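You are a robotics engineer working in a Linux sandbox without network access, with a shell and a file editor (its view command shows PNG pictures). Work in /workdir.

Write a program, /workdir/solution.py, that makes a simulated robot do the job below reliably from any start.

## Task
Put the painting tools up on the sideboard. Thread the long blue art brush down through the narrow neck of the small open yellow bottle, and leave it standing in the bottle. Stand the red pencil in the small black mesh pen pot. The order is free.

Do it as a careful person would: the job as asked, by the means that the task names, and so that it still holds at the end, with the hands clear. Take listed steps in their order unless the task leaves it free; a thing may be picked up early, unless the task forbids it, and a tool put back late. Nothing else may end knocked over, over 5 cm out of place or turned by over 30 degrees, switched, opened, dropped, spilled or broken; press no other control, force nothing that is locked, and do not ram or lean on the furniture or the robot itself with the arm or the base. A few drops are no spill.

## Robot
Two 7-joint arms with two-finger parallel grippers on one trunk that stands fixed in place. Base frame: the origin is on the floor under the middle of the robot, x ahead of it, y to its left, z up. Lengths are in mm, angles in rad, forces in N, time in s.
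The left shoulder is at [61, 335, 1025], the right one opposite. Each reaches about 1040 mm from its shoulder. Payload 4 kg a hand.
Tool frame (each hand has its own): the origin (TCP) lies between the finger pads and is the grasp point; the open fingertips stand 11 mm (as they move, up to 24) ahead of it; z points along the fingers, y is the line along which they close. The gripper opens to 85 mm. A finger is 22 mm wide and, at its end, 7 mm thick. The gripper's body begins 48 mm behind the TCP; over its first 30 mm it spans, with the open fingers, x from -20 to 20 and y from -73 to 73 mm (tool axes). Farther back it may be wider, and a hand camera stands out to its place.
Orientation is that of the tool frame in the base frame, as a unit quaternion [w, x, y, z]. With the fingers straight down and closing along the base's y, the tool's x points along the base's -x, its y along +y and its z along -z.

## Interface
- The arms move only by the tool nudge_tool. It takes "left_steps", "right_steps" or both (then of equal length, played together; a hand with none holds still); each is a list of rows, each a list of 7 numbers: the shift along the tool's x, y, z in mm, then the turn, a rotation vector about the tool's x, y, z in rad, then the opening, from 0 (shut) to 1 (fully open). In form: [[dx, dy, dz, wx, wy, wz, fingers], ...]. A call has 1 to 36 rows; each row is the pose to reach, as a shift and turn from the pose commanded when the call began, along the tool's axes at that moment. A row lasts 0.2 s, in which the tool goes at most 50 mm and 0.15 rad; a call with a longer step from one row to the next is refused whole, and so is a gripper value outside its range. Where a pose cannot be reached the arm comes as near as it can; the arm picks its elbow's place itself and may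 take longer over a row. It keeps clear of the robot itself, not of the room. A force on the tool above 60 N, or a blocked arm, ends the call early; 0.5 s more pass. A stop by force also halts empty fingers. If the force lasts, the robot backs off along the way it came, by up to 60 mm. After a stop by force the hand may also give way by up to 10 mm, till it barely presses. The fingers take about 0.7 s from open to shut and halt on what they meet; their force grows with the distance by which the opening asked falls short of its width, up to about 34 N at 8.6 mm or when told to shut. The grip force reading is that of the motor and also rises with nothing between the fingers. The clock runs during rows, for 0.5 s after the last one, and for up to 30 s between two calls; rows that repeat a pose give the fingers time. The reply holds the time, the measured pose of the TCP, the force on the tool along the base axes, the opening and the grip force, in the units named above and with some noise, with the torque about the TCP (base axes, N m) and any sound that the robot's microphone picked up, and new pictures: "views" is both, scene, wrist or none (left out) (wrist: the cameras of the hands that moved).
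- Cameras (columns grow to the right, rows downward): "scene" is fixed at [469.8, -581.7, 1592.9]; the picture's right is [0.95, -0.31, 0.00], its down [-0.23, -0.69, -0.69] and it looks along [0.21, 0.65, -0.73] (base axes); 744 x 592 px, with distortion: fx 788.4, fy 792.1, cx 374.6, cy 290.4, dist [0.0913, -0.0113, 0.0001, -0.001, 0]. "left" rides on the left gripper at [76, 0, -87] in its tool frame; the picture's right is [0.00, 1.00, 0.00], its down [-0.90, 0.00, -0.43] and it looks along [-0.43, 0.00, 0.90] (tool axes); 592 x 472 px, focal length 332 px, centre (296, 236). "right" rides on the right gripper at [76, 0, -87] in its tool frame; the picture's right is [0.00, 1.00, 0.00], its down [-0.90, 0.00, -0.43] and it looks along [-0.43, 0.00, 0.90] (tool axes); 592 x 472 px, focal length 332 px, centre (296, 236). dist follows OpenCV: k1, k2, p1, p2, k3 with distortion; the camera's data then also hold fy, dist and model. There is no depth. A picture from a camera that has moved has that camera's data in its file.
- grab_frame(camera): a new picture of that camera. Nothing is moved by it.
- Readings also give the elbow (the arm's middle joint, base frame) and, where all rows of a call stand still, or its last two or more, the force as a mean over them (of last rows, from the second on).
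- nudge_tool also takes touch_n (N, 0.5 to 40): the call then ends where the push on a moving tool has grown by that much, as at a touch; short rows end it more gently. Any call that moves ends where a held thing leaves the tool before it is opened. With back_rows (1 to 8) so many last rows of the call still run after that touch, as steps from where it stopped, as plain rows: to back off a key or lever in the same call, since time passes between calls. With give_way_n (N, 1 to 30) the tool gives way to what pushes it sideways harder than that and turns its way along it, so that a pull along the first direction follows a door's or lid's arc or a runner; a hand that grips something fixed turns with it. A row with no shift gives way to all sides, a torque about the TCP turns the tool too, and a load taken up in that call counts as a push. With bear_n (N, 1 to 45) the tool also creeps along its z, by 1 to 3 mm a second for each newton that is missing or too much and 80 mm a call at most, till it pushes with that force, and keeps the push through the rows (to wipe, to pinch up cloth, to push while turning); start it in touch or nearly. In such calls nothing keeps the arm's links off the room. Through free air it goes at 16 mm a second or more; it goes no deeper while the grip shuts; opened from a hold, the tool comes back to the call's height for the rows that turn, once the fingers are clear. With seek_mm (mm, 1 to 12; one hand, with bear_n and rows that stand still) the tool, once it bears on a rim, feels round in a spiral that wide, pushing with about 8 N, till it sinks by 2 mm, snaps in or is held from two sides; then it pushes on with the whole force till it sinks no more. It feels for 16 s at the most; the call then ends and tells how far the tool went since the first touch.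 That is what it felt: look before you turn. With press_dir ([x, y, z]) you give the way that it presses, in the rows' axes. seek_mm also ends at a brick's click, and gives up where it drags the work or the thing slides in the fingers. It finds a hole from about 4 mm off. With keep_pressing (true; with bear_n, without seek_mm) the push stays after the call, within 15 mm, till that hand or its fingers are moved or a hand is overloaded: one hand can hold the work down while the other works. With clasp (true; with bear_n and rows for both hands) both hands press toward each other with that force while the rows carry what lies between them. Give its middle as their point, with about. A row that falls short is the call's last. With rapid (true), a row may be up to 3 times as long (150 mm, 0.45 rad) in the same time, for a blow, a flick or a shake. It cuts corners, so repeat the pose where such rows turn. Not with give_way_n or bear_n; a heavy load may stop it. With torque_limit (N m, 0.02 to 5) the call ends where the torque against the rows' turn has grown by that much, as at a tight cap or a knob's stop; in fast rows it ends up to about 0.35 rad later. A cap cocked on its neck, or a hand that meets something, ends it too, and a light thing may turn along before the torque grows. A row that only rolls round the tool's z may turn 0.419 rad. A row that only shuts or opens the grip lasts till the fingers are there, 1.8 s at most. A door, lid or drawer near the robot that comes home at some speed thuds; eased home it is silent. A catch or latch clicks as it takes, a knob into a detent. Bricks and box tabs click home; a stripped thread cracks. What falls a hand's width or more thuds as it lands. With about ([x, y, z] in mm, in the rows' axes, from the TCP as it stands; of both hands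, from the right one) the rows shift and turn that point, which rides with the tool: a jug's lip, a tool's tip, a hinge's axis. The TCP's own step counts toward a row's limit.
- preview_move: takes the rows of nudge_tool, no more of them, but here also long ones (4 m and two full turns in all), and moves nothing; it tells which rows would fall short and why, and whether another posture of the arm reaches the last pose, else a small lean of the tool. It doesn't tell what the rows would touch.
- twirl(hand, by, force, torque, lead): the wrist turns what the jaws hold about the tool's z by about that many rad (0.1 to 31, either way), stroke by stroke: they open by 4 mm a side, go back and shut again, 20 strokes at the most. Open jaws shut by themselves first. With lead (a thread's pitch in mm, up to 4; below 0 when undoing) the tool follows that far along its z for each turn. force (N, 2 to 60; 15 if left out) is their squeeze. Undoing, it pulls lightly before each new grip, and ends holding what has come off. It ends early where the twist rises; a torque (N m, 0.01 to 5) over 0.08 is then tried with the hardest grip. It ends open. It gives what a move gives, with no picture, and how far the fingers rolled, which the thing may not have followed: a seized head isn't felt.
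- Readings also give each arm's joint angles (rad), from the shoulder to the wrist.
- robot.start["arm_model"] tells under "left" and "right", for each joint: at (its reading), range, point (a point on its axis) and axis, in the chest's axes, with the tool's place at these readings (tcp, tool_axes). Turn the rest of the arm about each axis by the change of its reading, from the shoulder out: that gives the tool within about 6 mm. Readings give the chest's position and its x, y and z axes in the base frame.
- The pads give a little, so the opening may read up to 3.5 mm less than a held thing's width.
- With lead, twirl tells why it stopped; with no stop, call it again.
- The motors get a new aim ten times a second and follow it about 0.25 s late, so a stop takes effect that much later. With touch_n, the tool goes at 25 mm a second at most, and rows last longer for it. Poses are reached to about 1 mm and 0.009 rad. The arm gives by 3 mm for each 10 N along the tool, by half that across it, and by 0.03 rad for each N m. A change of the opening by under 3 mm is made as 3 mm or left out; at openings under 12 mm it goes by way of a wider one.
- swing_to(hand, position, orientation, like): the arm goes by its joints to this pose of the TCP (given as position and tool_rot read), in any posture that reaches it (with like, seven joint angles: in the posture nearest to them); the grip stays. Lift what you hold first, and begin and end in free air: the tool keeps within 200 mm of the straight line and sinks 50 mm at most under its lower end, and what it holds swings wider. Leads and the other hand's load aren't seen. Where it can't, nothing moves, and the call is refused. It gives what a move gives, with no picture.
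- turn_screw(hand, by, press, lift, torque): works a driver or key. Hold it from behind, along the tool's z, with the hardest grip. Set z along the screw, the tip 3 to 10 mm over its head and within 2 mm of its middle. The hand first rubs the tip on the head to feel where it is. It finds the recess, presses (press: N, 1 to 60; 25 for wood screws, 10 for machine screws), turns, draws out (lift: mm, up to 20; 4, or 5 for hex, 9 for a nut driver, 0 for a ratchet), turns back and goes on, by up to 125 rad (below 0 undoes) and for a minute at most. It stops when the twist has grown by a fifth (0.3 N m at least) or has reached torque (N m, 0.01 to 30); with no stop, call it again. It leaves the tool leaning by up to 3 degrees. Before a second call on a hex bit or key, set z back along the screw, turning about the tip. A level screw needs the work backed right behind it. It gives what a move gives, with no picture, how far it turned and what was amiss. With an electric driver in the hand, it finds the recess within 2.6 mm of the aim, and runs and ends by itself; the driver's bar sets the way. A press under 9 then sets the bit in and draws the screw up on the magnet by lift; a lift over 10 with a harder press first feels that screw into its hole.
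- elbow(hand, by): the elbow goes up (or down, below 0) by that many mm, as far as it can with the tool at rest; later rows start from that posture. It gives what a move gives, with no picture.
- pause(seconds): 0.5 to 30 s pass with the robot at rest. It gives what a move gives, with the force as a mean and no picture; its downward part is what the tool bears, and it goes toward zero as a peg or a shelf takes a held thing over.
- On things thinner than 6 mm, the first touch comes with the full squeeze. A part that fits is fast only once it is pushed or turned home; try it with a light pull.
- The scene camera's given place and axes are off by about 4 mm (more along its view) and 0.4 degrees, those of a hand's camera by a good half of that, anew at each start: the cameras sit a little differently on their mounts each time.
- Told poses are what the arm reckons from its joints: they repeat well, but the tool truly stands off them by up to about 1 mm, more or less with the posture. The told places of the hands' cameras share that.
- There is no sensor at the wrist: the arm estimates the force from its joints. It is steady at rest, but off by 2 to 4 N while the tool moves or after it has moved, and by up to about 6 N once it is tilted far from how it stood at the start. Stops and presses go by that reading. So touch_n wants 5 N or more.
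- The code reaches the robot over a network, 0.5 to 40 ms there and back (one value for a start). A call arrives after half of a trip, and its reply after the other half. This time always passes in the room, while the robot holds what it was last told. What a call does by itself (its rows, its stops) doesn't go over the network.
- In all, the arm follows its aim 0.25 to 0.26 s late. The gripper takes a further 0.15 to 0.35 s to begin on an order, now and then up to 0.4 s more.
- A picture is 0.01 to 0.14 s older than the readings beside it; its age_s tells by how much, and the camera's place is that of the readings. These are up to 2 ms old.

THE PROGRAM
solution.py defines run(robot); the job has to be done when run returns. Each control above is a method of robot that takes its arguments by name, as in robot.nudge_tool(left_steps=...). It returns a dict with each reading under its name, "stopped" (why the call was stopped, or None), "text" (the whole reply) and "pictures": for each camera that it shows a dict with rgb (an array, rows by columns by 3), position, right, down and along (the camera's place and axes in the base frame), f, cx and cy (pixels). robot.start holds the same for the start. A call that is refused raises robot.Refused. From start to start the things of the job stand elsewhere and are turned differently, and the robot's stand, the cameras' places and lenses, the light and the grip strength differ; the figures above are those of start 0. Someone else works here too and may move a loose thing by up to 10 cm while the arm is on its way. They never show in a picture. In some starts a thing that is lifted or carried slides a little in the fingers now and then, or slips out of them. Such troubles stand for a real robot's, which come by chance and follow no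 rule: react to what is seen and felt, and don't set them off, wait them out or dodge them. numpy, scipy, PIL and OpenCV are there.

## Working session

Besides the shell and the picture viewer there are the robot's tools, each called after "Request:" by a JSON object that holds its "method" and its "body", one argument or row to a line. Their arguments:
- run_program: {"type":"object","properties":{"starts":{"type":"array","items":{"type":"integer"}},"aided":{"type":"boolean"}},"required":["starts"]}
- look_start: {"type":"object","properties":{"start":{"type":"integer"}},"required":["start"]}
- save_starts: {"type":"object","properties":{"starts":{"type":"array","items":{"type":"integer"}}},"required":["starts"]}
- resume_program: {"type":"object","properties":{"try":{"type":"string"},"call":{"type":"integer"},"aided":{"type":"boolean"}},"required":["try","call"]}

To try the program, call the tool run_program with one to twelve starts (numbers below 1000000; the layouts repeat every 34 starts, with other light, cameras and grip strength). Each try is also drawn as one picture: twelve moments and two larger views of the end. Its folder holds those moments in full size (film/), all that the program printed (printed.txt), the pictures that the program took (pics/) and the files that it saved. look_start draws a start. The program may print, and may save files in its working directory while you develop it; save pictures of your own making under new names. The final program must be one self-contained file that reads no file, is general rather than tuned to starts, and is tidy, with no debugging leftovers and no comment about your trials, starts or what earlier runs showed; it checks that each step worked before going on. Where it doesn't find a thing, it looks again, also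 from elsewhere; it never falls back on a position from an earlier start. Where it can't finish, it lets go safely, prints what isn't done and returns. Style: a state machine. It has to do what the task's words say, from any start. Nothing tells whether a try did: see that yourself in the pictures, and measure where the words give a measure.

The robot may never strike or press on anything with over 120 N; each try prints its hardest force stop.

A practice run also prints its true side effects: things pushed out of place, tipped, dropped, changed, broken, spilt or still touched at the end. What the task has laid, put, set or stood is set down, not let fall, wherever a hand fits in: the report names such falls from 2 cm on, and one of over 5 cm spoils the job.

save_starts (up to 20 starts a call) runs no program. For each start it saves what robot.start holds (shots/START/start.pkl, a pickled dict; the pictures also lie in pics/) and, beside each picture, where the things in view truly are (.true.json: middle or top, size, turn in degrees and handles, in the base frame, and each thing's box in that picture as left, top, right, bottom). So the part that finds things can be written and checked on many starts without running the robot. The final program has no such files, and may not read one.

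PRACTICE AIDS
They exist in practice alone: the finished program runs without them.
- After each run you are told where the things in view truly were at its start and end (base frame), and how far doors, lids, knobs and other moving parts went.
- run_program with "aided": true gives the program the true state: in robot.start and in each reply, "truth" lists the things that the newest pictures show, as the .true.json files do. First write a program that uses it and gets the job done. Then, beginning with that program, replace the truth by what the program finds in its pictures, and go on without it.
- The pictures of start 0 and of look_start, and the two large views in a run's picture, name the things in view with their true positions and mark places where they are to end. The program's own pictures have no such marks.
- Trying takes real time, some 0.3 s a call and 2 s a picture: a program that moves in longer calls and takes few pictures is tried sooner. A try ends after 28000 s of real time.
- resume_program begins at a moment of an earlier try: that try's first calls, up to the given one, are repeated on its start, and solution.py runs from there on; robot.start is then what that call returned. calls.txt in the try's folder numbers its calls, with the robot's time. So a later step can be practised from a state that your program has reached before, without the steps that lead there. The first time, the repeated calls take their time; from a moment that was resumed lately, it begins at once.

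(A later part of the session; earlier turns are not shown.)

Request:
{"method": "run_program", "body": {
  "starts": [26,6,18,1],
  "aided": true
}}

```text
start 26: the program ran to its end; ended at 174 s after 95 calls; force stops 0; side effects: none; picture: runs/005_start26/film.png
truly, at the start (base frame, mm): pencil middle [730.0, -170.0, 804.0], turned 0.0 degrees; pen pot middle [800.0, -270.0, 849.0], turned 0.0 degrees; art brush middle [750.0, 120.0, 805.0], turned 0.0 degrees; gum bottle middle [770.0, -30.0, 847.0], turned 0.0 degrees; index card middle [670.0, 250.0, 800.0], turned -86.0 degrees; rubber stamp middle [690.0, 410.0, 839.0], turned -80.0 degrees
truly, at the end (base frame, mm): pencil middle [827.0, -260.0, 886.0], turned -159.0 degrees; pen pot middle [801.0, -268.0, 849.0], turned 0.0 degrees; art brush middle [775.0, -35.0, 916.0], turned -44.0 degrees; gum bottle middle [769.0, -29.0, 847.0], turned 0.0 degrees; rubber stamp middle [690.0, 410.0, 839.0], turned -80.0 degrees; index card middle [670.0, 250.0, 800.0], turned -86.0 degrees; sponge middle [680.0, -450.0, 816.0]
truly, parts that move: top sideboard drawer slides from 0 (shut) to 308 (open) mm: 0 at the start, 0 to 0 on the way, 0 at the end; right sideboard door turns from 0 (shut) to 108 (open) degrees: 0 at the start, 0 to 0 on the way, 0 at the end; spray bottle trigger turns from 0 (shut) to 20 (open) degrees: -0 at the start, -0 to -0 on the way, -0 at the end
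 [804.0, 1029.0]
    86 nudge left t 151.1 [761.5, -20.3, 938.1] q [0.7, 1.2, 0.7, 1.7, 0.3, -1.4, -0.7] el [372, 91, 1176] F [0.4, -0.7, 1.7] o 33.8 
    86 nudge right t 151.1 [579.6, -70.4, 1000.0] q [1.3, 0.6, 0.7, 2.3, -0.4, -0.8, -0.2] el [140, -106, 1372] F [0.7, -1.6, 0.8] o 85.3 
    87 nudge left t 153.1 [697.1, 42.9, 937.0] q [0.6, 1.2, 0.7, 1.9, 0.4, -1.7, -0.6] el [377, 105, 1187] F [0.1, 0.3, 1.8] o 33.8 
    87 nudge right t 153.1 [579.6, -70.3, 1000.0] q [1.3, 0.6, 0.7, 2.3, -0.4, -0.8, -0.2] el [140, -105, 1372] F [0.7, -1.6, 0.8] o 85.3 
art brush: verify
    88 pic right
    89 nudge left t 155.5 [697.3, 42.6, 937.0] q [0.6, 1.2, 0.7, 1.9, 0.4, -1.7, -0.6] el [377, 105, 1187] F [0.8, -0.4, 1.0] o 33.8 
    89 nudge right t 155.5 [647.7, -189.8, 1000.3] q [0.1, 0.7, 0.4, 2.0, 1.2, -1.3, -0.6] el [318, -314, 1357] F [0.8, 0.8, 0.0] o 85.3 
    90 pic right
       nearest_point (array([766.548, -27.679, 895.573]), 0.7218129079056618)
       nearest_point (array([776.53 , -37.948, 969.454]), 0.6960799603036004)
       find_raised (array([776.53 , -37.948, 969.454]), array([ 0.063, -0.06 ,  0.996]))
    91 nudge left t 157.0 [697.1, 42.6, 936.8] q [0.6, 1.2, 0.7, 1.9, 0.4, -1.7, -0.6] el [377, 105, 1187] F [0.8, -0.2, 1.3] o 33.8 
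    91 nudge right t 157.0 [647.1, -190.0, 1099.9] q [0.1, 0.4, 0.4, 1.9, 1.4, -1.2, -0.9] el [244, -317, 1403] F [1.1, 0.2, -1.7] o 85.3 
    92 swing left t 163.2 [697.1, 42.7, 936.9] q [0.6, 1.2, 0.7, 1.9, 0.4, -1.7, -0.6] el [377, 105, 1187] F [1.1, -0.5, 1.9] o 33.8 
    92 swing right t 163.2 [449.8, -327.4, 1100.0] q [0.0, -0.2, 0.0, 2.0, 0.0, 0.7, -0.0] el [-29, -337, 1436] F [1.7, -2.1, 0.4] o 85.3 
    93 nudge left t 164.9 [698.1, 42.8, 1099.8] q [0.7, 0.8, 0.9, 1.9, 0.6, -1.5, -0.8] el [292, 134, 1316] F [2.1, -1.9, 0.9] o 33.8 
    93 nudge right t 164.9 [450.0, -327.5, 1099.9] q [0.0, -0.2, 0.0, 2.0, 0.0, 0.7, -0.0] el [-28, -337, 1436] F [1.7, -2.2, 0.2] o 85.3 
    94 nudge left t 166.6 [697.7, 42.9, 1100.0] q [0.7, 0.8, 0.9, 1.9, 0.6, -1.5, -0.8] el [292, 134, 1316] F [2.1, -2.0, 0.9] o 85.0 
    94 nudge right t 166.6 [450.0, -327.5, 1100.0] q [0.0, -0.2, 0.0, 2.0, 0.0, 0.7, -0.0] el [-29, -337, 1436] F [1.7, -2.3, 0.3] o 85.3 
    95 swing left t 173.6 [449.7, 334.9, 1100.1] q [-0.0, -0.2, 0.0, 2.0, -0.0, 0.7, 0.0] el [-29, 335, 1436] F [1.4, 0.6, 0.6] o 85.0 
    95 swing right t 173.6 [450.0, -327.5, 1100.0] q [0.0, -0.2, 0.0, 2.0, 0.0, 0.7, -0.0] el [-29, -337, 1436] F [1.7, -1.7, 0.2] o 85.3

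start 6: the program ran to its end; ended at 210 s after 117 calls; force stops 0; side effects: none; picture: runs/005_start6/film.png
truly, at the start (base frame, mm): pencil middle [680.0, -220.0, 804.0], turned 0.0 degrees; pen pot middle [750.0, -320.0, 849.0], turned 0.0 degrees; art brush middle [700.0, 70.0, 805.0], turned 0.0 degrees; gum bottle middle [720.0, -80.0, 847.0], turned 0.0 degrees; index card middle [620.0, 200.0, 800.0], turned -86.0 degrees; sponge middle [630.0, -500.0, 816.0]; rubber stamp middle [640.0, 360.0, 839.0], turned -80.0 degrees
truly, at the end (base frame, mm): pencil middle [768.0, -314.0, 875.0], turned -164.0 degrees; pen pot middle [753.0, -319.0, 849.0], turned 0.0 degrees; art brush middle [726.0, -85.0, 916.0], turned -43.0 degrees; gum bottle middle [720.0, -78.0, 847.0], turned 0.0 degrees; index card middle [620.0, 200.0, 800.0], turned -86.0 degrees; sponge middle [630.0, -500.0, 816.0]; spray bottle trigger middle [844.0, -506.0, 1025.0], turned to -0.0 degrees (shut 0.0, open 20.0)
truly, parts that move: spray bottle trigger turns from 0 (shut) to 20 (open) degrees: -0 at the start, -0 to -0 on the way, -0 at the end; top sideboard drawer slides from 0 (shut) to 308 (open) mm: 0 at the start, 0 to 0 on the way, 0 at the end; right sideboard door turns from 0 (shut) to 108 (open) degrees: 0 at the start, 0 to 0 on the way, 0 at the end
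ge left t 187.1 [714.2, -71.9, 941.6] q [0.8, 1.1, 0.7, 1.7, 0.4, -1.4, -0.8] el [332, 63, 1202] F [-2.4, 1.0, 1.3] o 33.8 
    108 nudge right t 187.1 [492.7, -103.6, 1049.4] q [0.7, 0.2, -0.3, 2.3, -1.2, -0.9, 0.7] el [129, -284, 1437] F [0.8, -1.1, 1.1] o 85.0 
    109 nudge left t 189.0 [656.9, -2.7, 949.7] q [0.7, 1.1, 0.8, 2.0, 0.5, -1.6, -0.7] el [336, 84, 1225] F [-1.6, -0.5, 1.1] o 33.8 
    109 nudge right t 189.0 [492.7, -103.6, 1049.4] q [0.7, 0.2, -0.3, 2.3, -1.2, -0.9, 0.7] el [129, -284, 1437] F [0.9, -1.1, 1.0] o 85.0 
art brush: verify
    110 pic right
    111 nudge left t 192.9 [656.9, -3.1, 950.1] q [0.7, 1.1, 0.8, 2.0, 0.5, -1.6, -0.7] el [336, 84, 1225] F [-0.6, 0.4, 0.2] o 33.8 
    111 nudge right t 192.9 [556.3, -241.5, 1049.1] q [-0.4, 0.3, -0.0, 2.2, 1.5, -1.0, -0.7] el [172, -382, 1427] F [2.0, 1.1, 0.8] o 85.0 
    112 pic right
       nearest_point (array([717.489, -77.458, 895.419]), 0.2655002775411542)
       nearest_point (array([727.718, -87.082, 967.61 ]), 0.2598902643372502)
       find_raised (array([727.718, -87.082, 967.61 ]), array([ 0.061, -0.055,  0.997]))
    113 nudge left t 194.2 [656.8, -3.2, 949.9] q [0.8, 1.1, 0.8, 2.0, 0.5, -1.6, -0.7] el [335, 81, 1223] F [-2.3, -0.1, -0.1] o 33.8 
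    113 nudge right t 194.2 [556.1, -241.5, 1100.3] q [-0.4, 0.2, -0.0, 2.1, 1.6, -1.0, -1.0] el [131, -365, 1438] F [2.0, 1.4, 0.0] o 85.0 
    114 swing left t 200.3 [656.9, -3.1, 950.0] q [0.8, 1.1, 0.8, 2.0, 0.5, -1.6, -0.7] el [335, 81, 1223] F [-1.6, 0.0, 0.2] o 33.8 
    114 swing right t 200.3 [450.6, -333.3, 1100.6] q [-0.0, -0.2, 0.0, 2.0, -0.0, 0.7, 0.0] el [-29, -334, 1436] F [-0.2, 0.4, 1.5] o 85.0 
    115 nudge left t 202.1 [657.1, -2.5, 1100.1] q [0.9, 0.7, 0.9, 2.0, 0.8, -1.4, -0.9] el [253, 121, 1335] F [-1.9, -0.3, 2.4] o 33.8 
    115 nudge right t 202.1 [450.6, -333.4, 1100.5] q [-0.0, -0.2, 0.0, 2.0, -0.0, 0.7, 0.0] el [-29, -334, 1436] F [-0.1, 0.6, 1.2] o 85.0 
    116 nudge left t 203.8 [657.2, -2.2, 1100.2] q [0.9, 0.7, 0.9, 2.0, 0.8, -1.4, -0.9] el [253, 121, 1335] F [-2.0, -0.3, 2.4] o 85.0 
    116 nudge right t 203.8 [450.6, -333.4, 1100.6] q [-0.0, -0.2, 0.0, 2.0, -0.0, 0.7, 0.0] el [-29, -334, 1436] F [-0.2, 0.5, 1.0] o 85.0 
    117 swing left t 210.5 [449.8, 335.6, 1100.2] q [0.0, -0.2, 0.0, 2.0, -0.0, 0.7, 0.0] el [-29, 336, 1436] F [-0.8, 0.1, 0.6] o 85.0 
    117 swing right t 210.5 [450.6, -333.4, 1100.6] q [-0.0, -0.2, 0.0, 2.0, -0.0, 0.7, 0.0] el [-29, -334, 1436] F [0.4, 0.4, 1.3] o 85.0

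start 18: the program ran to its end; ended at 170 s after 106 calls; force stops 0; side effects: none; picture: runs/005_start18/film.png
truly, at the start (base frame, mm): pencil middle [680.0, -20.0, 804.0], turned 0.0 degrees; pen pot middle [750.0, -120.0, 849.0], turned 0.0 degrees; art brush middle [700.0, 270.0, 805.0], turned 0.0 degrees; gum bottle middle [720.0, 120.0, 847.0], turned 0.0 degrees; sponge middle [630.0, -300.0, 816.0]; index card middle [620.0, 400.0, 800.0], turned -86.0 degrees
truly, at the end (base frame, mm): pencil middle [764.0, -113.0, 875.0], turned -148.0 degrees; pen pot middle [750.0, -120.0, 849.0], turned 0.0 degrees; art brush middle [727.0, 117.0, 916.0], turned -27.0 degrees; gum bottle middle [719.0, 122.0, 847.0], turned 0.0 degrees; sponge middle [630.0, -300.0, 816.0]; index card middle [620.0, 400.0, 800.0], turned -86.0 degrees
truly, parts that move: top sideboard drawer slides from 0 (shut) to 308 (open) mm: 0 at the start, 0 to 0 on the way, 0 at the end; right sideboard door turns from 0 (shut) to 108 (open) degrees: 0 at the start, 0 to 0 on the way, 0 at the end; spray bottle trigger turns from 0 (shut) to 20 (open) degrees: -0 at the start, -0 to -0 on the way, -0 at the end
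[804.0, 1028.0]
    97 nudge left t 149.4 [710.9, 129.2, 944.1] q [0.3, 0.9, 0.3, 2.0, 0.5, -1.4, -0.3] el [389, 235, 1269] F [0.5, 1.1, 0.0] o 34.0 
    97 nudge right t 149.4 [528.6, 75.9, 1000.3] q [1.6, 0.7, 0.8, 2.1, -0.9, -0.6, 0.0] el [60, -56, 1344] F [1.7, 0.4, 1.2] o 85.2 
    98 nudge left t 151.4 [637.4, 179.7, 952.2] q [0.2, 0.9, 0.4, 2.3, 0.6, -1.7, -0.2] el [388, 268, 1281] F [2.2, 0.4, 2.3] o 34.0 
    98 nudge right t 151.4 [528.6, 75.9, 1000.4] q [1.6, 0.7, 0.8, 2.1, -0.9, -0.6, 0.0] el [60, -56, 1344] F [1.7, 0.4, 1.2] o 85.2 
art brush: verify
    99 pic right
    100 nudge left t 153.8 [637.6, 179.4, 952.0] q [0.2, 0.9, 0.4, 2.3, 0.6, -1.7, -0.2] el [388, 268, 1280] F [1.8, 0.2, 2.2] o 34.0 
    100 nudge right t 153.8 [589.0, -24.9, 1000.4] q [0.3, 0.5, 0.1, 2.2, 0.8, -1.0, -0.3] el [270, -265, 1384] F [-0.3, 4.2, 1.4] o 85.2 
    101 pic right
       nearest_point (array([719.308, 123.141, 892.305]), 0.20585452933456544)
       nearest_point (array([731.123, 115.865, 965.076]), 0.0884010683888786)
       find_raised (array([731.123, 115.865, 965.076]), array([ 0.089, -0.042,  0.995]))
    102 nudge left t 155.4 [637.5, 179.4, 951.9] q [0.2, 0.9, 0.4, 2.3, 0.6, -1.7, -0.2] el [388, 268, 1280] F [2.2, 0.0, 2.1] o 34.0 
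    102 nudge right t 155.4 [589.7, -25.0, 1100.0] q [0.3, 0.3, 0.0, 2.1, 1.0, -0.7, -0.6] el [186, -300, 1425] F [1.6, 1.0, 0.2] o 85.2 
    103 swing left t 160.3 [637.5, 179.5, 952.0] q [0.2, 0.9, 0.4, 2.3, 0.6, -1.7, -0.2] el [388, 268, 1281] F [0.6, 0.7, 1.7] o 34.0 
    103 swing right t 160.3 [450.0, -335.5, 1100.4] q [0.0, -0.2, 0.0, 2.0, -0.0, 0.7, 0.0] el [-30, -337, 1436] F [3.9, 1.6, 1.3] o 85.2 
    104 nudge left t 162.0 [637.1, 179.5, 1099.6] q [0.3, 0.5, 0.4, 2.2, 0.8, -1.3, -0.5] el [246, 287, 1400] F [1.3, -1.1, 1.1] o 34.0 
    104 nudge right t 162.0 [450.2, -335.4, 1100.3] q [0.0, -0.2, 0.0, 2.0, -0.0, 0.7, 0.0] el [-30, -337, 1436] F [3.6, 1.3, 1.4] o 85.2 
    105 nudge left t 163.9 [637.1, 179.3, 1099.6] q [0.3, 0.5, 0.4, 2.2, 0.8, -1.3, -0.5] el [245, 287, 1400] F [1.5, -1.4, 1.0] o 85.2 
    105 nudge right t 163.9 [450.2, -335.5, 1100.3] q [0.0, -0.2, 0.0, 2.0, -0.0, 0.7, 0.0] el [-30, -337, 1436] F [3.6, 1.3, 1.4] o 85.2 
    106 swing left t 170.4 [450.1, 333.9, 1100.2] q [0.0, -0.2, 0.0, 2.0, -0.0, 0.7, 0.0] el [-29, 337, 1436] F [3.0, -0.5, 3.2] o 85.2 
    106 swing right t 170.4 [450.2, -335.5, 1100.3] q [0.0, -0.2, 0.0, 2.0, -0.0, 0.7, 0.0] el [-30, -337, 1436] F [2.2, 1.3, 1.6] o 85.2

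start 1: the program ran to its end; ended at 385 s after 258 calls; force stops 0; side effects: none; picture: runs/005_start1/film.png
truly, at the start (base frame, mm): pencil middle [680.0, -120.0, 804.0], turned 0.0 degrees; pen pot middle [750.0, -220.0, 849.0], turned 0.0 degrees; art brush middle [700.0, 170.0, 805.0], turned 0.0 degrees; gum bottle middle [720.0, 20.0, 847.0], turned 0.0 degrees; index card middle [620.0, 300.0, 800.0], turned -86.0 degrees
truly, at the end (base frame, mm): pencil middle [764.0, -212.0, 874.0], turned -150.0 degrees; pen pot middle [751.0, -220.0, 849.0], turned -1.0 degrees; art brush middle [725.0, 15.0, 916.0], turned -36.0 degrees; gum bottle middle [719.0, 21.0, 847.0], turned 0.0 degrees; sponge middle [630.0, -400.0, 816.0]; index card middle [620.0, 300.0, 800.0], turned -86.0 degrees; spray bottle trigger middle [844.0, -406.0, 1025.0], turned to -0.0 degrees (shut 0.0, open 20.0)
truly, parts that move: spray bottle trigger turns from 0 (shut) to 20 (open) degrees: -0 at the start, -0 to -0 on the way, -0 at the end; top sideboard drawer slides from 0 (shut) to 308 (open) mm: 0 at the start, 0 to 0 on the way, 0 at the end; right sideboard door turns from 0 (shut) to 108 (open) degrees: 0 at the start, 0 to 0 on the way, 0 at the end; parcel scale tare button slides from 0 (shut) to 2 (open) mm: -0 at the start, -0 to -0 on the way, -0 at the end
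e left t 362.6 [711.6, 27.3, 941.2] q [0.6, 1.0, 0.6, 1.9, 0.4, -1.4, -0.6] el [361, 128, 1240] F [-1.8, 0.0, 2.1] o 33.7 
    249 nudge right t 362.6 [533.3, -21.4, 1000.2] q [1.3, 0.5, 0.5, 2.3, -0.7, -0.8, 0.0] el [128, -122, 1384] F [-2.5, 1.0, -1.0] o 84.7 
    250 nudge left t 364.5 [644.6, 87.0, 948.6] q [0.5, 1.0, 0.6, 2.2, 0.5, -1.7, -0.5] el [365, 153, 1254] F [-0.8, 0.6, 2.4] o 33.7 
    250 nudge right t 364.5 [533.3, -21.4, 1000.1] q [1.3, 0.5, 0.5, 2.3, -0.7, -0.8, 0.0] el [128, -122, 1384] F [-2.3, 1.2, -0.9] o 84.7 
art brush: verify
    251 pic right
    252 nudge left t 367.2 [644.6, 87.1, 949.0] q [0.5, 1.0, 0.6, 2.2, 0.5, -1.7, -0.5] el [365, 153, 1254] F [-0.6, 0.7, 2.5] o 33.7 
    252 nudge right t 367.2 [605.3, -137.8, 999.8] q [0.0, 0.6, 0.2, 2.1, 1.2, -1.1, -0.5] el [290, -332, 1377] F [-2.3, -0.8, -1.6] o 84.7 
    253 pic right
       nearest_point (array([719.707,  19.209, 895.347]), 0.545186605281249)
       nearest_point (array([729.878,   7.966, 975.17 ]), 3.8129103104208455)
       find_raised (array([729.878,   7.966, 975.17 ]), array([ 0.068, -0.049,  0.996]))
    254 nudge left t 368.7 [644.6, 87.1, 948.9] q [0.5, 1.0, 0.6, 2.2, 0.5, -1.7, -0.5] el [365, 153, 1254] F [-1.0, 1.3, 3.0] o 33.7 
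    254 nudge right t 368.7 [605.5, -138.3, 1100.6] q [0.0, 0.4, 0.2, 2.0, 1.4, -1.0, -0.8] el [206, -333, 1419] F [-0.6, 0.3, -0.3] o 84.7 
    255 swing left t 375.4 [644.8, 87.3, 948.9] q [0.5, 1.0, 0.6, 2.2, 0.5, -1.7, -0.5] el [365, 153, 1254] F [-1.1, 0.2, 3.3] o 33.7 
    255 swing right t 375.4 [449.6, -334.3, 1100.2] q [-0.0, -0.2, 0.0, 2.0, -0.0, 0.7, 0.0] el [-29, -333, 1436] F [-1.8, 0.7, -0.5] o 84.7 
    256 nudge left t 377.1 [645.2, 87.4, 1100.7] q [0.7, 0.6, 0.8, 2.1, 0.8, -1.3, -0.7] el [249, 195, 1376] F [-1.8, 0.4, 2.2] o 33.7 
    256 nudge right t 377.1 [449.7, -334.4, 1100.2] q [-0.0, -0.2, 0.0, 2.0, -0.0, 0.7, 0.0] el [-29, -333, 1436] F [-1.3, 0.6, -0.5] o 84.7 
    257 nudge left t 378.8 [645.2, 87.5, 1100.4] q [0.7, 0.6, 0.8, 2.1, 0.8, -1.3, -0.7] el [249, 195, 1376] F [-1.9, 0.5, 2.1] o 85.3 
    257 nudge right t 378.8 [449.6, -334.4, 1100.2] q [-0.0, -0.2, 0.0, 2.0, -0.0, 0.7, 0.0] el [-29, -333, 1436] F [-1.2, 0.8, -0.4] o 84.7 
    258 swing left t 385.4 [449.8, 335.3, 1099.6] q [-0.0, -0.2, 0.0, 2.0, -0.0, 0.7, 0.0] el [-29, 335, 1436] F [-1.1, 0.3, 1.2] o 85.3 
    258 swing right t 385.4 [449.6, -334.4, 1100.3] q [-0.0, -0.2, 0.0, 2.0, -0.0, 0.7, 0.0] el [-29, -333, 1436] F [-2.0, 0.0, 0.0] o 84.7
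```

```bash
cd /workdir; ls; ls dev runs; wc -l dev/p*.py; cat dev/p0_head.py dev/p1_see.py
```

```text
dev
pics
runs
shots
solution.py
start0
dev:
build.sh
log.py
m_left0.png
m_left1.png
m_scene0.png
m_scene1.png
mont.py
o.png
p0_head.py
p1_see.py
p2_arm.py
p3_job.py
p9_dev.py
proto1.py
see.txt
sum.py
t_see.py
util.py

runs:
003_start0
004_start0
005_start1
005_start18
005_start26
005_start6
   36 dev/p0_head.py
  260 dev/p1_see.py
  226 dev/p2_arm.py
  427 dev/p3_job.py
   38 dev/p9_dev.py
   63 dev/proto1.py
 1050 total
"""Stand the red pencil in the mesh pen pot and the blue art brush in the yellow bottle.

For each of the two, one hand pinches the lying rod from above, turns it upright and lowers
it to the vessel's floor, while the other hand's camera measures rod and rim from two sides.
Lengths are in mm, angles in rad, places in the base frame unless they are called tool axes.
"""
from dataclasses import dataclass
from itertools import product
from typing import Callable

import cv2
import numpy as np
from scipy.optimize import least_squares
from scipy.spatial.transform import Rotation

X, Y, Z = np.eye(3)
TOP = 800.0                                   # height of the sideboard; each grasp feels for it
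AREA = ((450.0, 1050.0), (-700.0, 700.0))     # the part of the room that is searched, x and y


def unit(v):
    return v / np.linalg.norm(v)


def heading(yaw):
    return np.array([np.cos(yaw), np.sin(yaw), 0.0])


def ramp(value, low, high):
    return np.clip((value - low) / (high - low), 0.0, 1.0)


def angle_between(a, b):
    return float(np.arccos(np.clip(unit(a) @ unit(b), -1.0, 1.0)))


# ---------------------------------------------------------------- pictures

class View:
    """A picture with its camera, balanced so that the white furniture reads 1 in each colour."""

    def __init__(self, picture):
        self.place = np.array(picture["position"], float)
        self.axes = np.array([picture["right"], picture["down"], picture["along"]], float)
        self.focal = (picture["f"], picture.get("fy", picture["f"]))
        self.centre = (picture["cx"], picture["cy"])
        self.dist = np.array(picture.get("dist", np.zeros(5)), float)
        rgb = np.asarray(picture["rgb"], np.float32)
        level = rgb.mean(axis=2)
        white = np.median(rgb[level >= np.percentile(level, 65)], axis=0)
        r, g, b = cv2.split(cv2.GaussianBlur(rgb / np.maximum(white, 1.0), (0, 0), 0.6))
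        self.light = (r + g + b) / 3
        self.blue = b - r
        self.red = r - g - 1.2 * np.maximum(g - b, 0)
        self.yellow = (ramp((g - b) / (g + 0.15), 0.07, 0.17)
                       * ramp((r - g) / (r + 0.15), 0.27, 0.19)).astype(np.float32)

    def sample(self, channel, points):
        """The channel's values at a 2-D array of points; NaN where they are out of view."""
        x, y, depth = np.moveaxis((points - self.place) @ self.axes.T, -1, 0)
        x, y = x / np.maximum(depth, 1.0), y / np.maximum(depth, 1.0)
        k1, k2, p1, p2, k3 = self.dist
        r2 = np.minimum(x * x + y * y, 3.0)
        gain = 1 + r2 * (k1 + r2 * (k2 + r2 * k3))
        u = self.centre[0] + self.focal[0] * (x * gain + 2 * p1 * x * y + p2 * (r2 + 2 * x * x))
        v = self.centre[1] + self.focal[1] * (y * gain + p1 * (r2 + 2 * y * y) + 2 * p2 * x * y)
        u, v = (np.where(depth > 1.0, np.clip(w - 0.5, -9, 9999), -9).astype(np.float32)
                for w in (u, v))
        return cv2.remap(getattr(self, channel), u, v, cv2.INTER_LINEAR,
                         borderMode=cv2.BORDER_CONSTANT, borderValue=float("nan"))


def lattice(origin, axis_a, span_a, axis_b, span_b, step=1.0):
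    """A grid of points in a plane: rows go along axis_a, columns along axis_b."""
    a, b = (np.arange(low, high + step / 2, step) for low, high in (span_a, span_b))
    return origin + a[:, None, None] * axis_a + b[None, :, None] * axis_b


# ---------------------------------------------------------------- vessels

def ring(radius, height, degrees):
    """Probe points round a vessel: (away from the camera, sideways, above the sideboard)."""
    a = np.radians(degrees)
    return np.stack([radius * np.cos(a), radius * np.sin(a), np.full(len(a), height)], axis=1)


def probe(view, channel, places, *rings):
    """The channel's values at the rings' points, one row for each supposed place."""
    points = np.vstack(rings)
    away = (places - view.place) * (1, 1, 0)
    away /= np.maximum(np.linalg.norm(away, axis=1, keepdims=True), 1e-6)
    frames = np.stack([away, np.cross(Z, away), np.broadcast_to(Z, away.shape)], axis=1)
    return view.sample(channel, places[:, None, :] + points @ frames)


ROUND = np.arange(0, 360, 15)


def bottle_likeness(view, places):
    """A yellow body of the right outline, with a dark opening on top."""
    body = [ring(19, z, [130, 180, 230]) for z in (12, 28, 44, 60)]
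    beside = [ring(29, z, [90, 270]) for z in (10, 35, 60)]
    beside += [ring(30, 0, [150, 180, 210]), ring(25, 94, [-40, 0, 40])]
    outline = (np.nan_to_num(probe(view, "yellow", places, *body)).mean(axis=1)
               - np.nan_to_num(probe(view, "yellow", places, *beside)).mean(axis=1))
    opening = probe(view, "light", places, ring(6, 94, ROUND[::3])).mean(axis=1)
    wall = np.nan_to_num(probe(view, "light", places, *body)).mean(axis=1) + 1e-3
    neck = probe(view, "light", places, ring(14.5, 85, np.arange(110, 251, 20))).mean(axis=1)
    lip = np.percentile(probe(view, "light", places, ring(14, 94, ROUND)), 30, axis=1)
    return np.nan_to_num(outline * ramp(opening / wall, 0.95, 0.7)
                         * ramp(np.minimum(neck, lip) / wall, 0.5, 0.75))


def pot_likeness(view, places):
    """A black rim over a black floor, with half open mesh between and light all round."""
    beside = [ring(50, z, [90, 270]) for z in (5, 50, 95)]
    beside += [ring(50, 0, [140, 180, 220]), ring(50, 98, [-40, 0, 40])]
    around = np.nan_to_num(probe(view, "light", places, *beside))
    ground = np.maximum(np.percentile(around, 70, axis=1, keepdims=True), 0.4)

    def dark(*rings):
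        return np.nan_to_num(ramp(probe(view, "light", places, *rings) / ground, 0.65, 0.4)).mean(1)

    floor = dark(ring(12, 4, ROUND[::6]), ring(31, 4, ROUND[::2]))
    mesh = dark(ring(26, 98, ROUND[:4]), ring(26, 98, ROUND[-3:]))
    return (floor * dark(ring(38.5, 96, ROUND)) * ramp(mesh, 1.0, 0.85)
            - ramp(around / ground, 0.65, 0.4).mean(axis=1))


@dataclass(frozen=True)
class Vessel:
    name: str
    radius: float
    height: float
    floor: float            # height of the floor inside
    bore: float             # radius of the opening
    likeness: Callable
    hint: Callable          # cheap test of where the likeness is worth working out
    rim: tuple              # (radius, height, weight) of the light and dark rings at the rim


BOTTLE = Vessel("yellow bottle", 21.0, 94.0, 4.0, 12.0, bottle_likeness,
                lambda view, at: view.sample("yellow", at + 25 * Z) > 0.4,
                ((10.6, 94.0, -1.0), (13.3, 94.0, 1.0)))
POT = Vessel("pen pot", 41.0, 98.0, 7.0, 36.0, pot_likeness,
             lambda view, at: view.sample("light", at + 4 * Z) < 0.4,
             ((30.0, 95.0, 0.5), (38.5, 95.0, -1.0), (46.0, 95.0, 0.5)))


def find_vessel(view, vessel, near=None, within=160.0):
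    """The middle of the vessel's rim and how well the picture fits it (0 to 1), or None."""
    if near is None:
        grid = lattice(TOP * Z, X, AREA[0], Y, AREA[1], 3.0)
    else:
        grid = lattice(np.append(near[:2], TOP), X, (-within, within), Y, (-within, within), 2.0)
    places = grid[vessel.hint(view, grid)]
    if not len(places):
        return None
    scores = np.concatenate([vessel.likeness(view, part)
                             for part in np.array_split(places, len(places) // 8000 + 1)])
    if scores.max() < 0.55:
        return None
    fine = lattice(places[scores.argmax()], X, (-12, 12), Y, (-12, 12), 0.3).reshape(-1, 3)
    contrast = sum(weight * probe(view, "light", fine, ring(radius, height, ROUND)).mean(axis=1)
                   for radius, height, weight in vessel.rim)
    if np.isnan(contrast).all():
        return None
    return fine[np.nanargmax(contrast)] + vessel.height * Z, float(scores.max())


# ---------------------------------------------------------------- rods

@dataclass(frozen=True)
class Rod:
    name: str
    length: float
    paint: str              # the View channel that shows it
    pattern: tuple          # (mm from the butt, amount of paint colour there)
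    bare: tuple             # unpainted length at the butt and at the tip
    foot: int               # the end that had best go down: 0 the butt, 1 the tip
    lean: float             # how it rests against the rim when its foot is in the middle


BRUSH = Rod("art brush", 225.0, "blue",
            ((-1, 0), (0, 0.25), (130, 1), (162, 0.9), (164, 0), (194, 0), (196, -0.9),
             (206, -1), (225, -0.2), (226, 0)), (0.0, 62.0), 0, 0.06)
PENCIL = Rod("pencil", 172.0, "red",
             ((-1, 0), (1, 0.7), (9, 0.7), (11, 0), (22, 0), (24, 1), (157, 1), (160, 0)),
             (0.0, 14.0), 1, 0.33)


def thin_paint(view, rod, grid):
    """The rod's colour on a grid of 1 mm, less all patches that are too broad for a rod."""
    paint = np.maximum(np.nan_to_num(view.sample(rod.paint, grid)), 0)
    paint = cv2.GaussianBlur(paint, (0, 0), 0.8)
    return cv2.morphologyEx(paint, cv2.MORPH_TOPHAT, np.ones((19, 19), np.uint8))


def strokes(view, rod, grid):
    """Straight strokes of the rod's colour on the grid, each as (middle, direction)."""
    paint = thin_paint(view, rod, grid)
    count, labels = cv2.connectedComponents((paint > 0.07).astype(np.uint8))
    points, weights, labels = grid[labels > 0], paint[labels > 0] - 0.06, labels[labels > 0]

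    def fit(chosen):
        middle = np.average(points[chosen], axis=0, weights=weights[chosen])
        spread, axes = np.linalg.eigh(np.cov(points[chosen].T, aweights=weights[chosen]))
        return middle, axes[:, 2], np.sqrt(np.abs(spread))

    found = []
    for label in np.flatnonzero(np.bincount(labels, minlength=count) >= 60):
        middle, along, spread = fit(labels == label)
        if spread[2] < max(6.0, 2.5 * spread[1]):
            continue
        for _ in range(3):
            offset = points - middle
            chosen = ((np.linalg.norm(np.cross(offset, along), axis=1) < 7.0)
                      & (np.abs(offset @ along) < 0.6 * rod.length))
            if chosen.sum() < 30:
                break
            middle, along, _ = fit(chosen)
        found.append((middle, along))
    return found


@dataclass
class Lying:
    """A rod on the sideboard."""
    ends: np.ndarray        # butt and tip
    fit: float              # near 1 where all of it shows

    def moved_from(self, other):
        return float(np.linalg.norm(self.ends - other.ends, axis=1).max())


def find_lying(view, rod):
    """The stroke on the sideboard that has the rod's pattern of colours, or None."""
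    reach = 1.3 * rod.length
    pattern = np.interp(np.arange(-25, rod.length + 25), *zip(*rod.pattern)).astype(np.float32)
    best = None
    for middle, line in strokes(view, rod, lattice((TOP + 4) * Z, X, AREA[0], Y, AREA[1])):
        for along in (line, -line):
            band = lattice(middle, along, (-reach, reach), np.cross(Z, along), (-11, 11))
            paint = np.nan_to_num(view.sample(rod.paint, band))
            sides = np.stack([paint[:, :3].mean(axis=1), paint[:, -3:].mean(axis=1)])
            ground = np.take_along_axis(sides, np.abs(sides).argmin(axis=0)[None], 0)[0]
            profile = (paint[:, 5:-5].mean(axis=1) - ground).astype(np.float32)
            match = cv2.matchTemplate(profile[None], pattern[None], cv2.TM_CCOEFF_NORMED)[0]
            butt = middle + (match.argmax() + 25 - reach) * along
            if match.max() > (best.fit if best else 0.6):
                best = Lying(np.array([butt, butt + rod.length * along]), float(match.max()))
    return best


def sight_stroke(view, rod, anchor, toward, gate):
    """The stroke that runs from about the anchor toward a direction, as seen in one view:
    the normal of its plane through the camera and the ray to where its paint ends, or None."""
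    sight = unit(anchor - view.place)
    side = unit(np.cross(sight, toward))
    ahead = unit(toward - (toward @ side) * side)
    best, longest = None, 20
    for middle, along in strokes(view, rod, lattice(anchor, ahead, (10, 200), side, (-130, 130))):
        along = along * np.sign(along @ ahead)
        root = middle + ((anchor - middle) @ along) * along
        if np.linalg.norm(root - anchor) > gate or along @ ahead < 0.5:
            continue
        band = lattice(root, along, (0, rod.length), np.cross(np.cross(ahead, side), along), (-20, 20))
        profile = thin_paint(view, rod, band)[:, 17:24].max(axis=1)
        painted = np.flatnonzero(profile > max(0.07, 0.33 * np.percentile(profile, 90)))
        if len(painted) > longest:
            runs = np.split(painted, np.flatnonzero(np.diff(painted) > 20) + 1)
            end = root + max(runs, key=len)[-1] * along
            best = unit(np.cross(root - view.place, along)), unit(end - view.place)
            longest = len(painted)
    return best


def nearest_point(lines):
    """The point nearest to some lines (point, direction), and its greatest distance from them."""
    across = [np.eye(3) - np.outer(way, way) for _, way in lines]
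    point = np.linalg.solve(sum(across), sum(m @ at for m, (at, _) in zip(across, lines)))
    return point, max(np.linalg.norm(m @ (point - at)) for m, (at, _) in zip(across, lines))


def find_raised(views, rod, anchor, toward, gate):
    """From two views, where a raised rod's paint ends and its direction to there, or None."""
    sights = [sight_stroke(view, rod, anchor, toward, gate) for view in views]
    if any(sight is None for sight in sights):
        return None
    along = np.cross(sights[0][0], sights[1][0])
    if np.linalg.norm(along) < 0.2:
        return None
    end, miss = nearest_point([(view.place, ray) for view, (_, ray) in zip(views, sights)])
    return (end, unit(along) * np.sign(along @ toward)) if miss < 5.0 else None
```

```bash
cd /workdir; cat dev/p2_arm.py
```

```text
# ---------------------------------------------------------------- hands

PINCH = np.array([0.0, 0.0, 20.0])      # where a rod taken off a flat top sits, in tool axes
CAMERA = np.array([76.0, 0.0, -87.0])   # the hand's camera, in tool axes
OPEN, AJAR, SHUT = 85.0, 34.0, 0.0


class Setback(Exception):
    """A step did not turn out as it should."""


def rotation(vector):
    return Rotation.from_rotvec(vector).as_matrix()


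def wrap(angle):
    return (angle + np.pi) % (2 * np.pi) - np.pi


class Pose:
    """A tool pose. Its yaw counts whole turns, so that paths wind the wrist the right way."""

    def __init__(self, place, axes, yaw_near):
        self.place, self.axes = np.asarray(place, float), axes
        self.yaw = yaw_near + wrap(np.arctan2(axes[0, 1], -axes[1, 1]) - yaw_near)

    @classmethod
    def aimed(cls, yaw, pitch, local, point):
        """Fingers raised by pitch from straight down toward yaw, with the camera on their upper
        side and with the tool's point `local` at `point`."""
        axes = rotation(yaw * Z) @ rotation(-pitch * Y) @ np.diag([1.0, -1.0, -1.0])
        return cls(point - axes @ local, axes, yaw)

    def at(self, local):
        return self.place + local @ self.axes.T

    def local(self, point):
        return (point - self.place) @ self.axes

    def shifted(self, by):
        return Pose(self.place + by, self.axes, self.yaw)

    def turned(self, by, about):
        axes = rotation(by) @ self.axes
        return Pose(self.at(about) - axes @ about, axes, self.yaw + by[2])

    def turn_to(self, other):
        return Rotation.from_matrix(self.axes.T @ other.axes).as_rotvec()

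    def way_to(self, goal, about=PINCH, step=35.0, turn_step=0.12):
        """Even steps to the goal, in which the tool's point `about` goes straight."""
        spin = goal.yaw - self.yaw
        tilt = self.turned(spin * Z, about).turn_to(goal)
        shift = goal.at(about) - self.at(about)
        turn = abs(spin) + np.linalg.norm(tilt)
        length = np.linalg.norm(shift) + turn * np.linalg.norm(about)
        count = int(np.ceil(max(length / step, turn / turn_step, 1)))
        way = []
        for part in np.arange(1, count + 1) / count:
            axes = rotation(part * spin * Z) @ self.axes @ rotation(part * tilt)
            way.append(Pose(self.at(about) + part * shift - axes @ about, axes, self.yaw + part * spin))
        return way

    def route(self, goals):
        """Coarse steps through several goals, for trying a way out beforehand."""
        starts = [self, *goals[:-1]]
        return [pose for a, b in zip(starts, goals) for pose in a.way_to(b, step=90.0, turn_step=0.5)]

    def hull(self, width):
        """Balls (x, y, z, radius) that cover hand and wrist at this opening."""
        balls = [(0, 0, -75, 40), (0, 0, -115, 44), (0, 0, -160, 48), (0, 0, -210, 48),
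                 (0, 0, -260, 50), (0, 0, -310, 55), (-43, 0, -100, 31), (78, 0, -97, 32),
                 (55, 0, -155, 35)]
        for side in (-1, 1):
            balls += [(0, side * (width / 2), 10, 12), (0, side * (width / 2 + 18), -22, 17),
                      (0, side * (width / 4 + 36), -45, 18), (0, side * 53, -70, 19)]
        balls = np.array(balls, float)
        return np.column_stack([self.at(balls[:, :3]), balls[:, 3]])


def room(balls, posts):
    """The least gap between balls and upright cylinders (middle of the top, radius)."""
    gaps = [np.hypot(np.maximum(np.linalg.norm(balls[:, :2] - top[:2], axis=1) - radius, 0),
                     np.maximum(balls[:, 2] - top[2], 0)) - balls[:, 3] for top, radius in posts]
    return float(np.min(gaps)) if gaps else np.inf


def gap(balls, others):
    apart = np.linalg.norm(balls[:, None, :3] - others[None, :, :3], axis=2)
    return float((apart - balls[:, None, 3] - others[None, :, 3]).min())


class Hand:
    """One arm with its gripper and camera."""

    def __init__(self, robot, name):
        self.robot, self.name = robot, name
        self.side = 1.0 if name == "left" else -1.0
        self.model = {key: np.array(value) for key, value in robot.start["arm_model"][name].items()}
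        self.chest = np.array(robot.start["chest position"])
        shoulder, elbow, wrist = self.model["point"][1::2]
        self.shoulder = self.chest + shoulder
        self.reach = np.linalg.norm(elbow - shoulder) + np.linalg.norm(wrist - elbow) - 12.0
        self.wrist = -np.linalg.norm(self.model["tcp"] - wrist) * Z
        self.asked = OPEN
        self.read(robot.start, self.bearing(robot.start[name + "_position"])
                  + self.model["axis"][6, 2] * self.model["at"][6])

    def read(self, reply, yaw_near):
        w, x, y, z = reply[self.name + "_tool_rot"]
        axes = Rotation.from_quat([x, y, z, w]).as_matrix()
        self.pose = Pose(reply[self.name + "_position"], axes, yaw_near)
        self.width = reply[self.name + "_opening"]
        self.joints = np.array(reply[self.name + "_joint angles"])

    @property
    def holding(self):
        return self.asked == SHUT and 3.0 < self.width < 14.0

    def bearing(self, point):
        return float(np.arctan2(point[1] - self.shoulder[1], point[0] - self.shoulder[0]))

    def eased(self, pose):
        """The pose, leant about the pinch toward the shoulder as far as the arm's length needs."""
        axis = pose.axes.T @ np.cross(heading(self.bearing(pose.place)), Z)
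        axis = pose.axes @ unit(axis * (0.25, 1.0, 0.0))
        for lean in np.arange(0.0, 0.8, 0.02):
            leant = pose.turned(lean * axis, PINCH)
            if np.linalg.norm(leant.at(self.wrist) - self.shoulder) <= self.reach:
                break
        return leant

    def pose_at(self, joints):
        model = self.model
        place, axes = model["tcp"], model["tool_axes"].T
        for joint in reversed(range(7)):
            turn = rotation((joints[joint] - model["at"][joint]) * model["axis"][joint])
            place, axes = model["point"][joint] + turn @ (place - model["point"][joint]), turn @ axes
        return Pose(self.chest + place, axes, 0.0)

    def posture(self, pose):
        """Joint angles for the pose with the elbow up and the wrist unwound, or None."""
        def misfit(joints):
            reached = self.pose_at(joints)
            return [*(reached.place - pose.place) / 200.0, *reached.turn_to(pose), 0.2 * joints[2]]

        guess = [self.model["axis"][0, 2] * self.bearing(pose.at(self.wrist)), 0.5, 0.0, 1.9, 0.0,
                 1.0 if pose.axes[2, 2] < -0.75 else -1.0, 0.0]
        low, high = self.model["range"].T
        result = least_squares(misfit, np.clip(guess, low + 0.1, high - 0.1),
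                               bounds=(low + 0.05, high - 0.05))
        return result.x if result.cost < 1e-3 else None

    def rows(self, poses):
        rows = [[*self.pose.local(pose.place).tolist(), *self.pose.turn_to(pose).tolist(),
                 self.asked / OPEN] for pose in poses]
        return {self.name + "_steps": rows}

    def can_follow(self, goals):
        try:
            reply = self.robot.preview_move(**self.rows(self.pose.route(goals)))
        except self.robot.Refused:
            return False
        return "would fall short" not in reply["text"]

    def call(self, control, **arguments):
        """Runs one control; tells whether something stopped it."""
        held = self.holding
        try:
            reply = control(**arguments)
        except self.robot.Refused as refusal:
            raise Setback(f"the {self.name} arm refused a move: {refusal}") from refusal
        self.read(reply, self.pose.yaw)
        if held and not self.holding:
            raise Setback("it left the fingers")
        return bool(reply["stopped"])

    def play(self, poses, **options):
        return self.call(self.robot.nudge_tool, **self.rows(poses), **options)

    def raise_elbow(self):
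        self.call(self.robot.elbow, hand=self.name, by=200.0)

    def swing(self, goal, posture):
        """A move of the empty hand by its joints, high above the things."""
        x, y, z, w = Rotation.from_matrix(goal.axes).as_quat().tolist()
        stopped = self.call(self.robot.swing_to, hand=self.name, position=goal.place.tolist(),
                            orientation=[w, x, y, z], like=posture.tolist())
        if stopped or np.linalg.norm(self.pose.place - goal.place) > 10.0:
            raise Setback(f"the {self.name} arm was stopped on its way")
        self.pose = Pose(self.pose.place, self.pose.axes, goal.yaw)

    def move(self, goal, about=PINCH, step=35.0):
        """A move through free air."""
        while True:
            way = self.pose.way_to(goal, about, step)
            part = way[:22]
            if self.play(part + part[-1:]):
                raise Setback(f"the {self.name} arm was stopped on its way")
            if (np.linalg.norm(self.pose.place - part[-1].place) > 10.0
                    or np.linalg.norm(self.pose.turn_to(part[-1])) > 0.08):
                raise Setback(f"the {self.name} arm fell short")
            if len(part) == len(way):
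                return

    def feel(self, goal, step):
        """A slow move that ends at a touch; tells whether it did."""
        way = self.pose.way_to(goal, step=step)
        return any(self.play(way[i:i + 36], touch_n=6.0) for i in range(0, len(way), 36))

    def grip(self, width):
        self.asked = width
        self.play([self.pose] * 2)

    def rest(self):
        """Draws the empty hand back from the sideboard, to where its camera looks down on it."""
        rest = Pose.aimed(0.0, 0.6, np.zeros(3), np.array([450.0, self.shoulder[1], TOP + 300.0]))
        if np.linalg.norm(self.pose.place - rest.place) < 10.0:
            return
        if self.pose.place[2] < TOP + 280.0:
            self.move(self.eased(self.pose.shifted((TOP + 300.0 - self.pose.place[2]) * Z)))
        if self.asked != OPEN:
            self.grip(OPEN)
        self.swing(rest, self.posture(rest))
```

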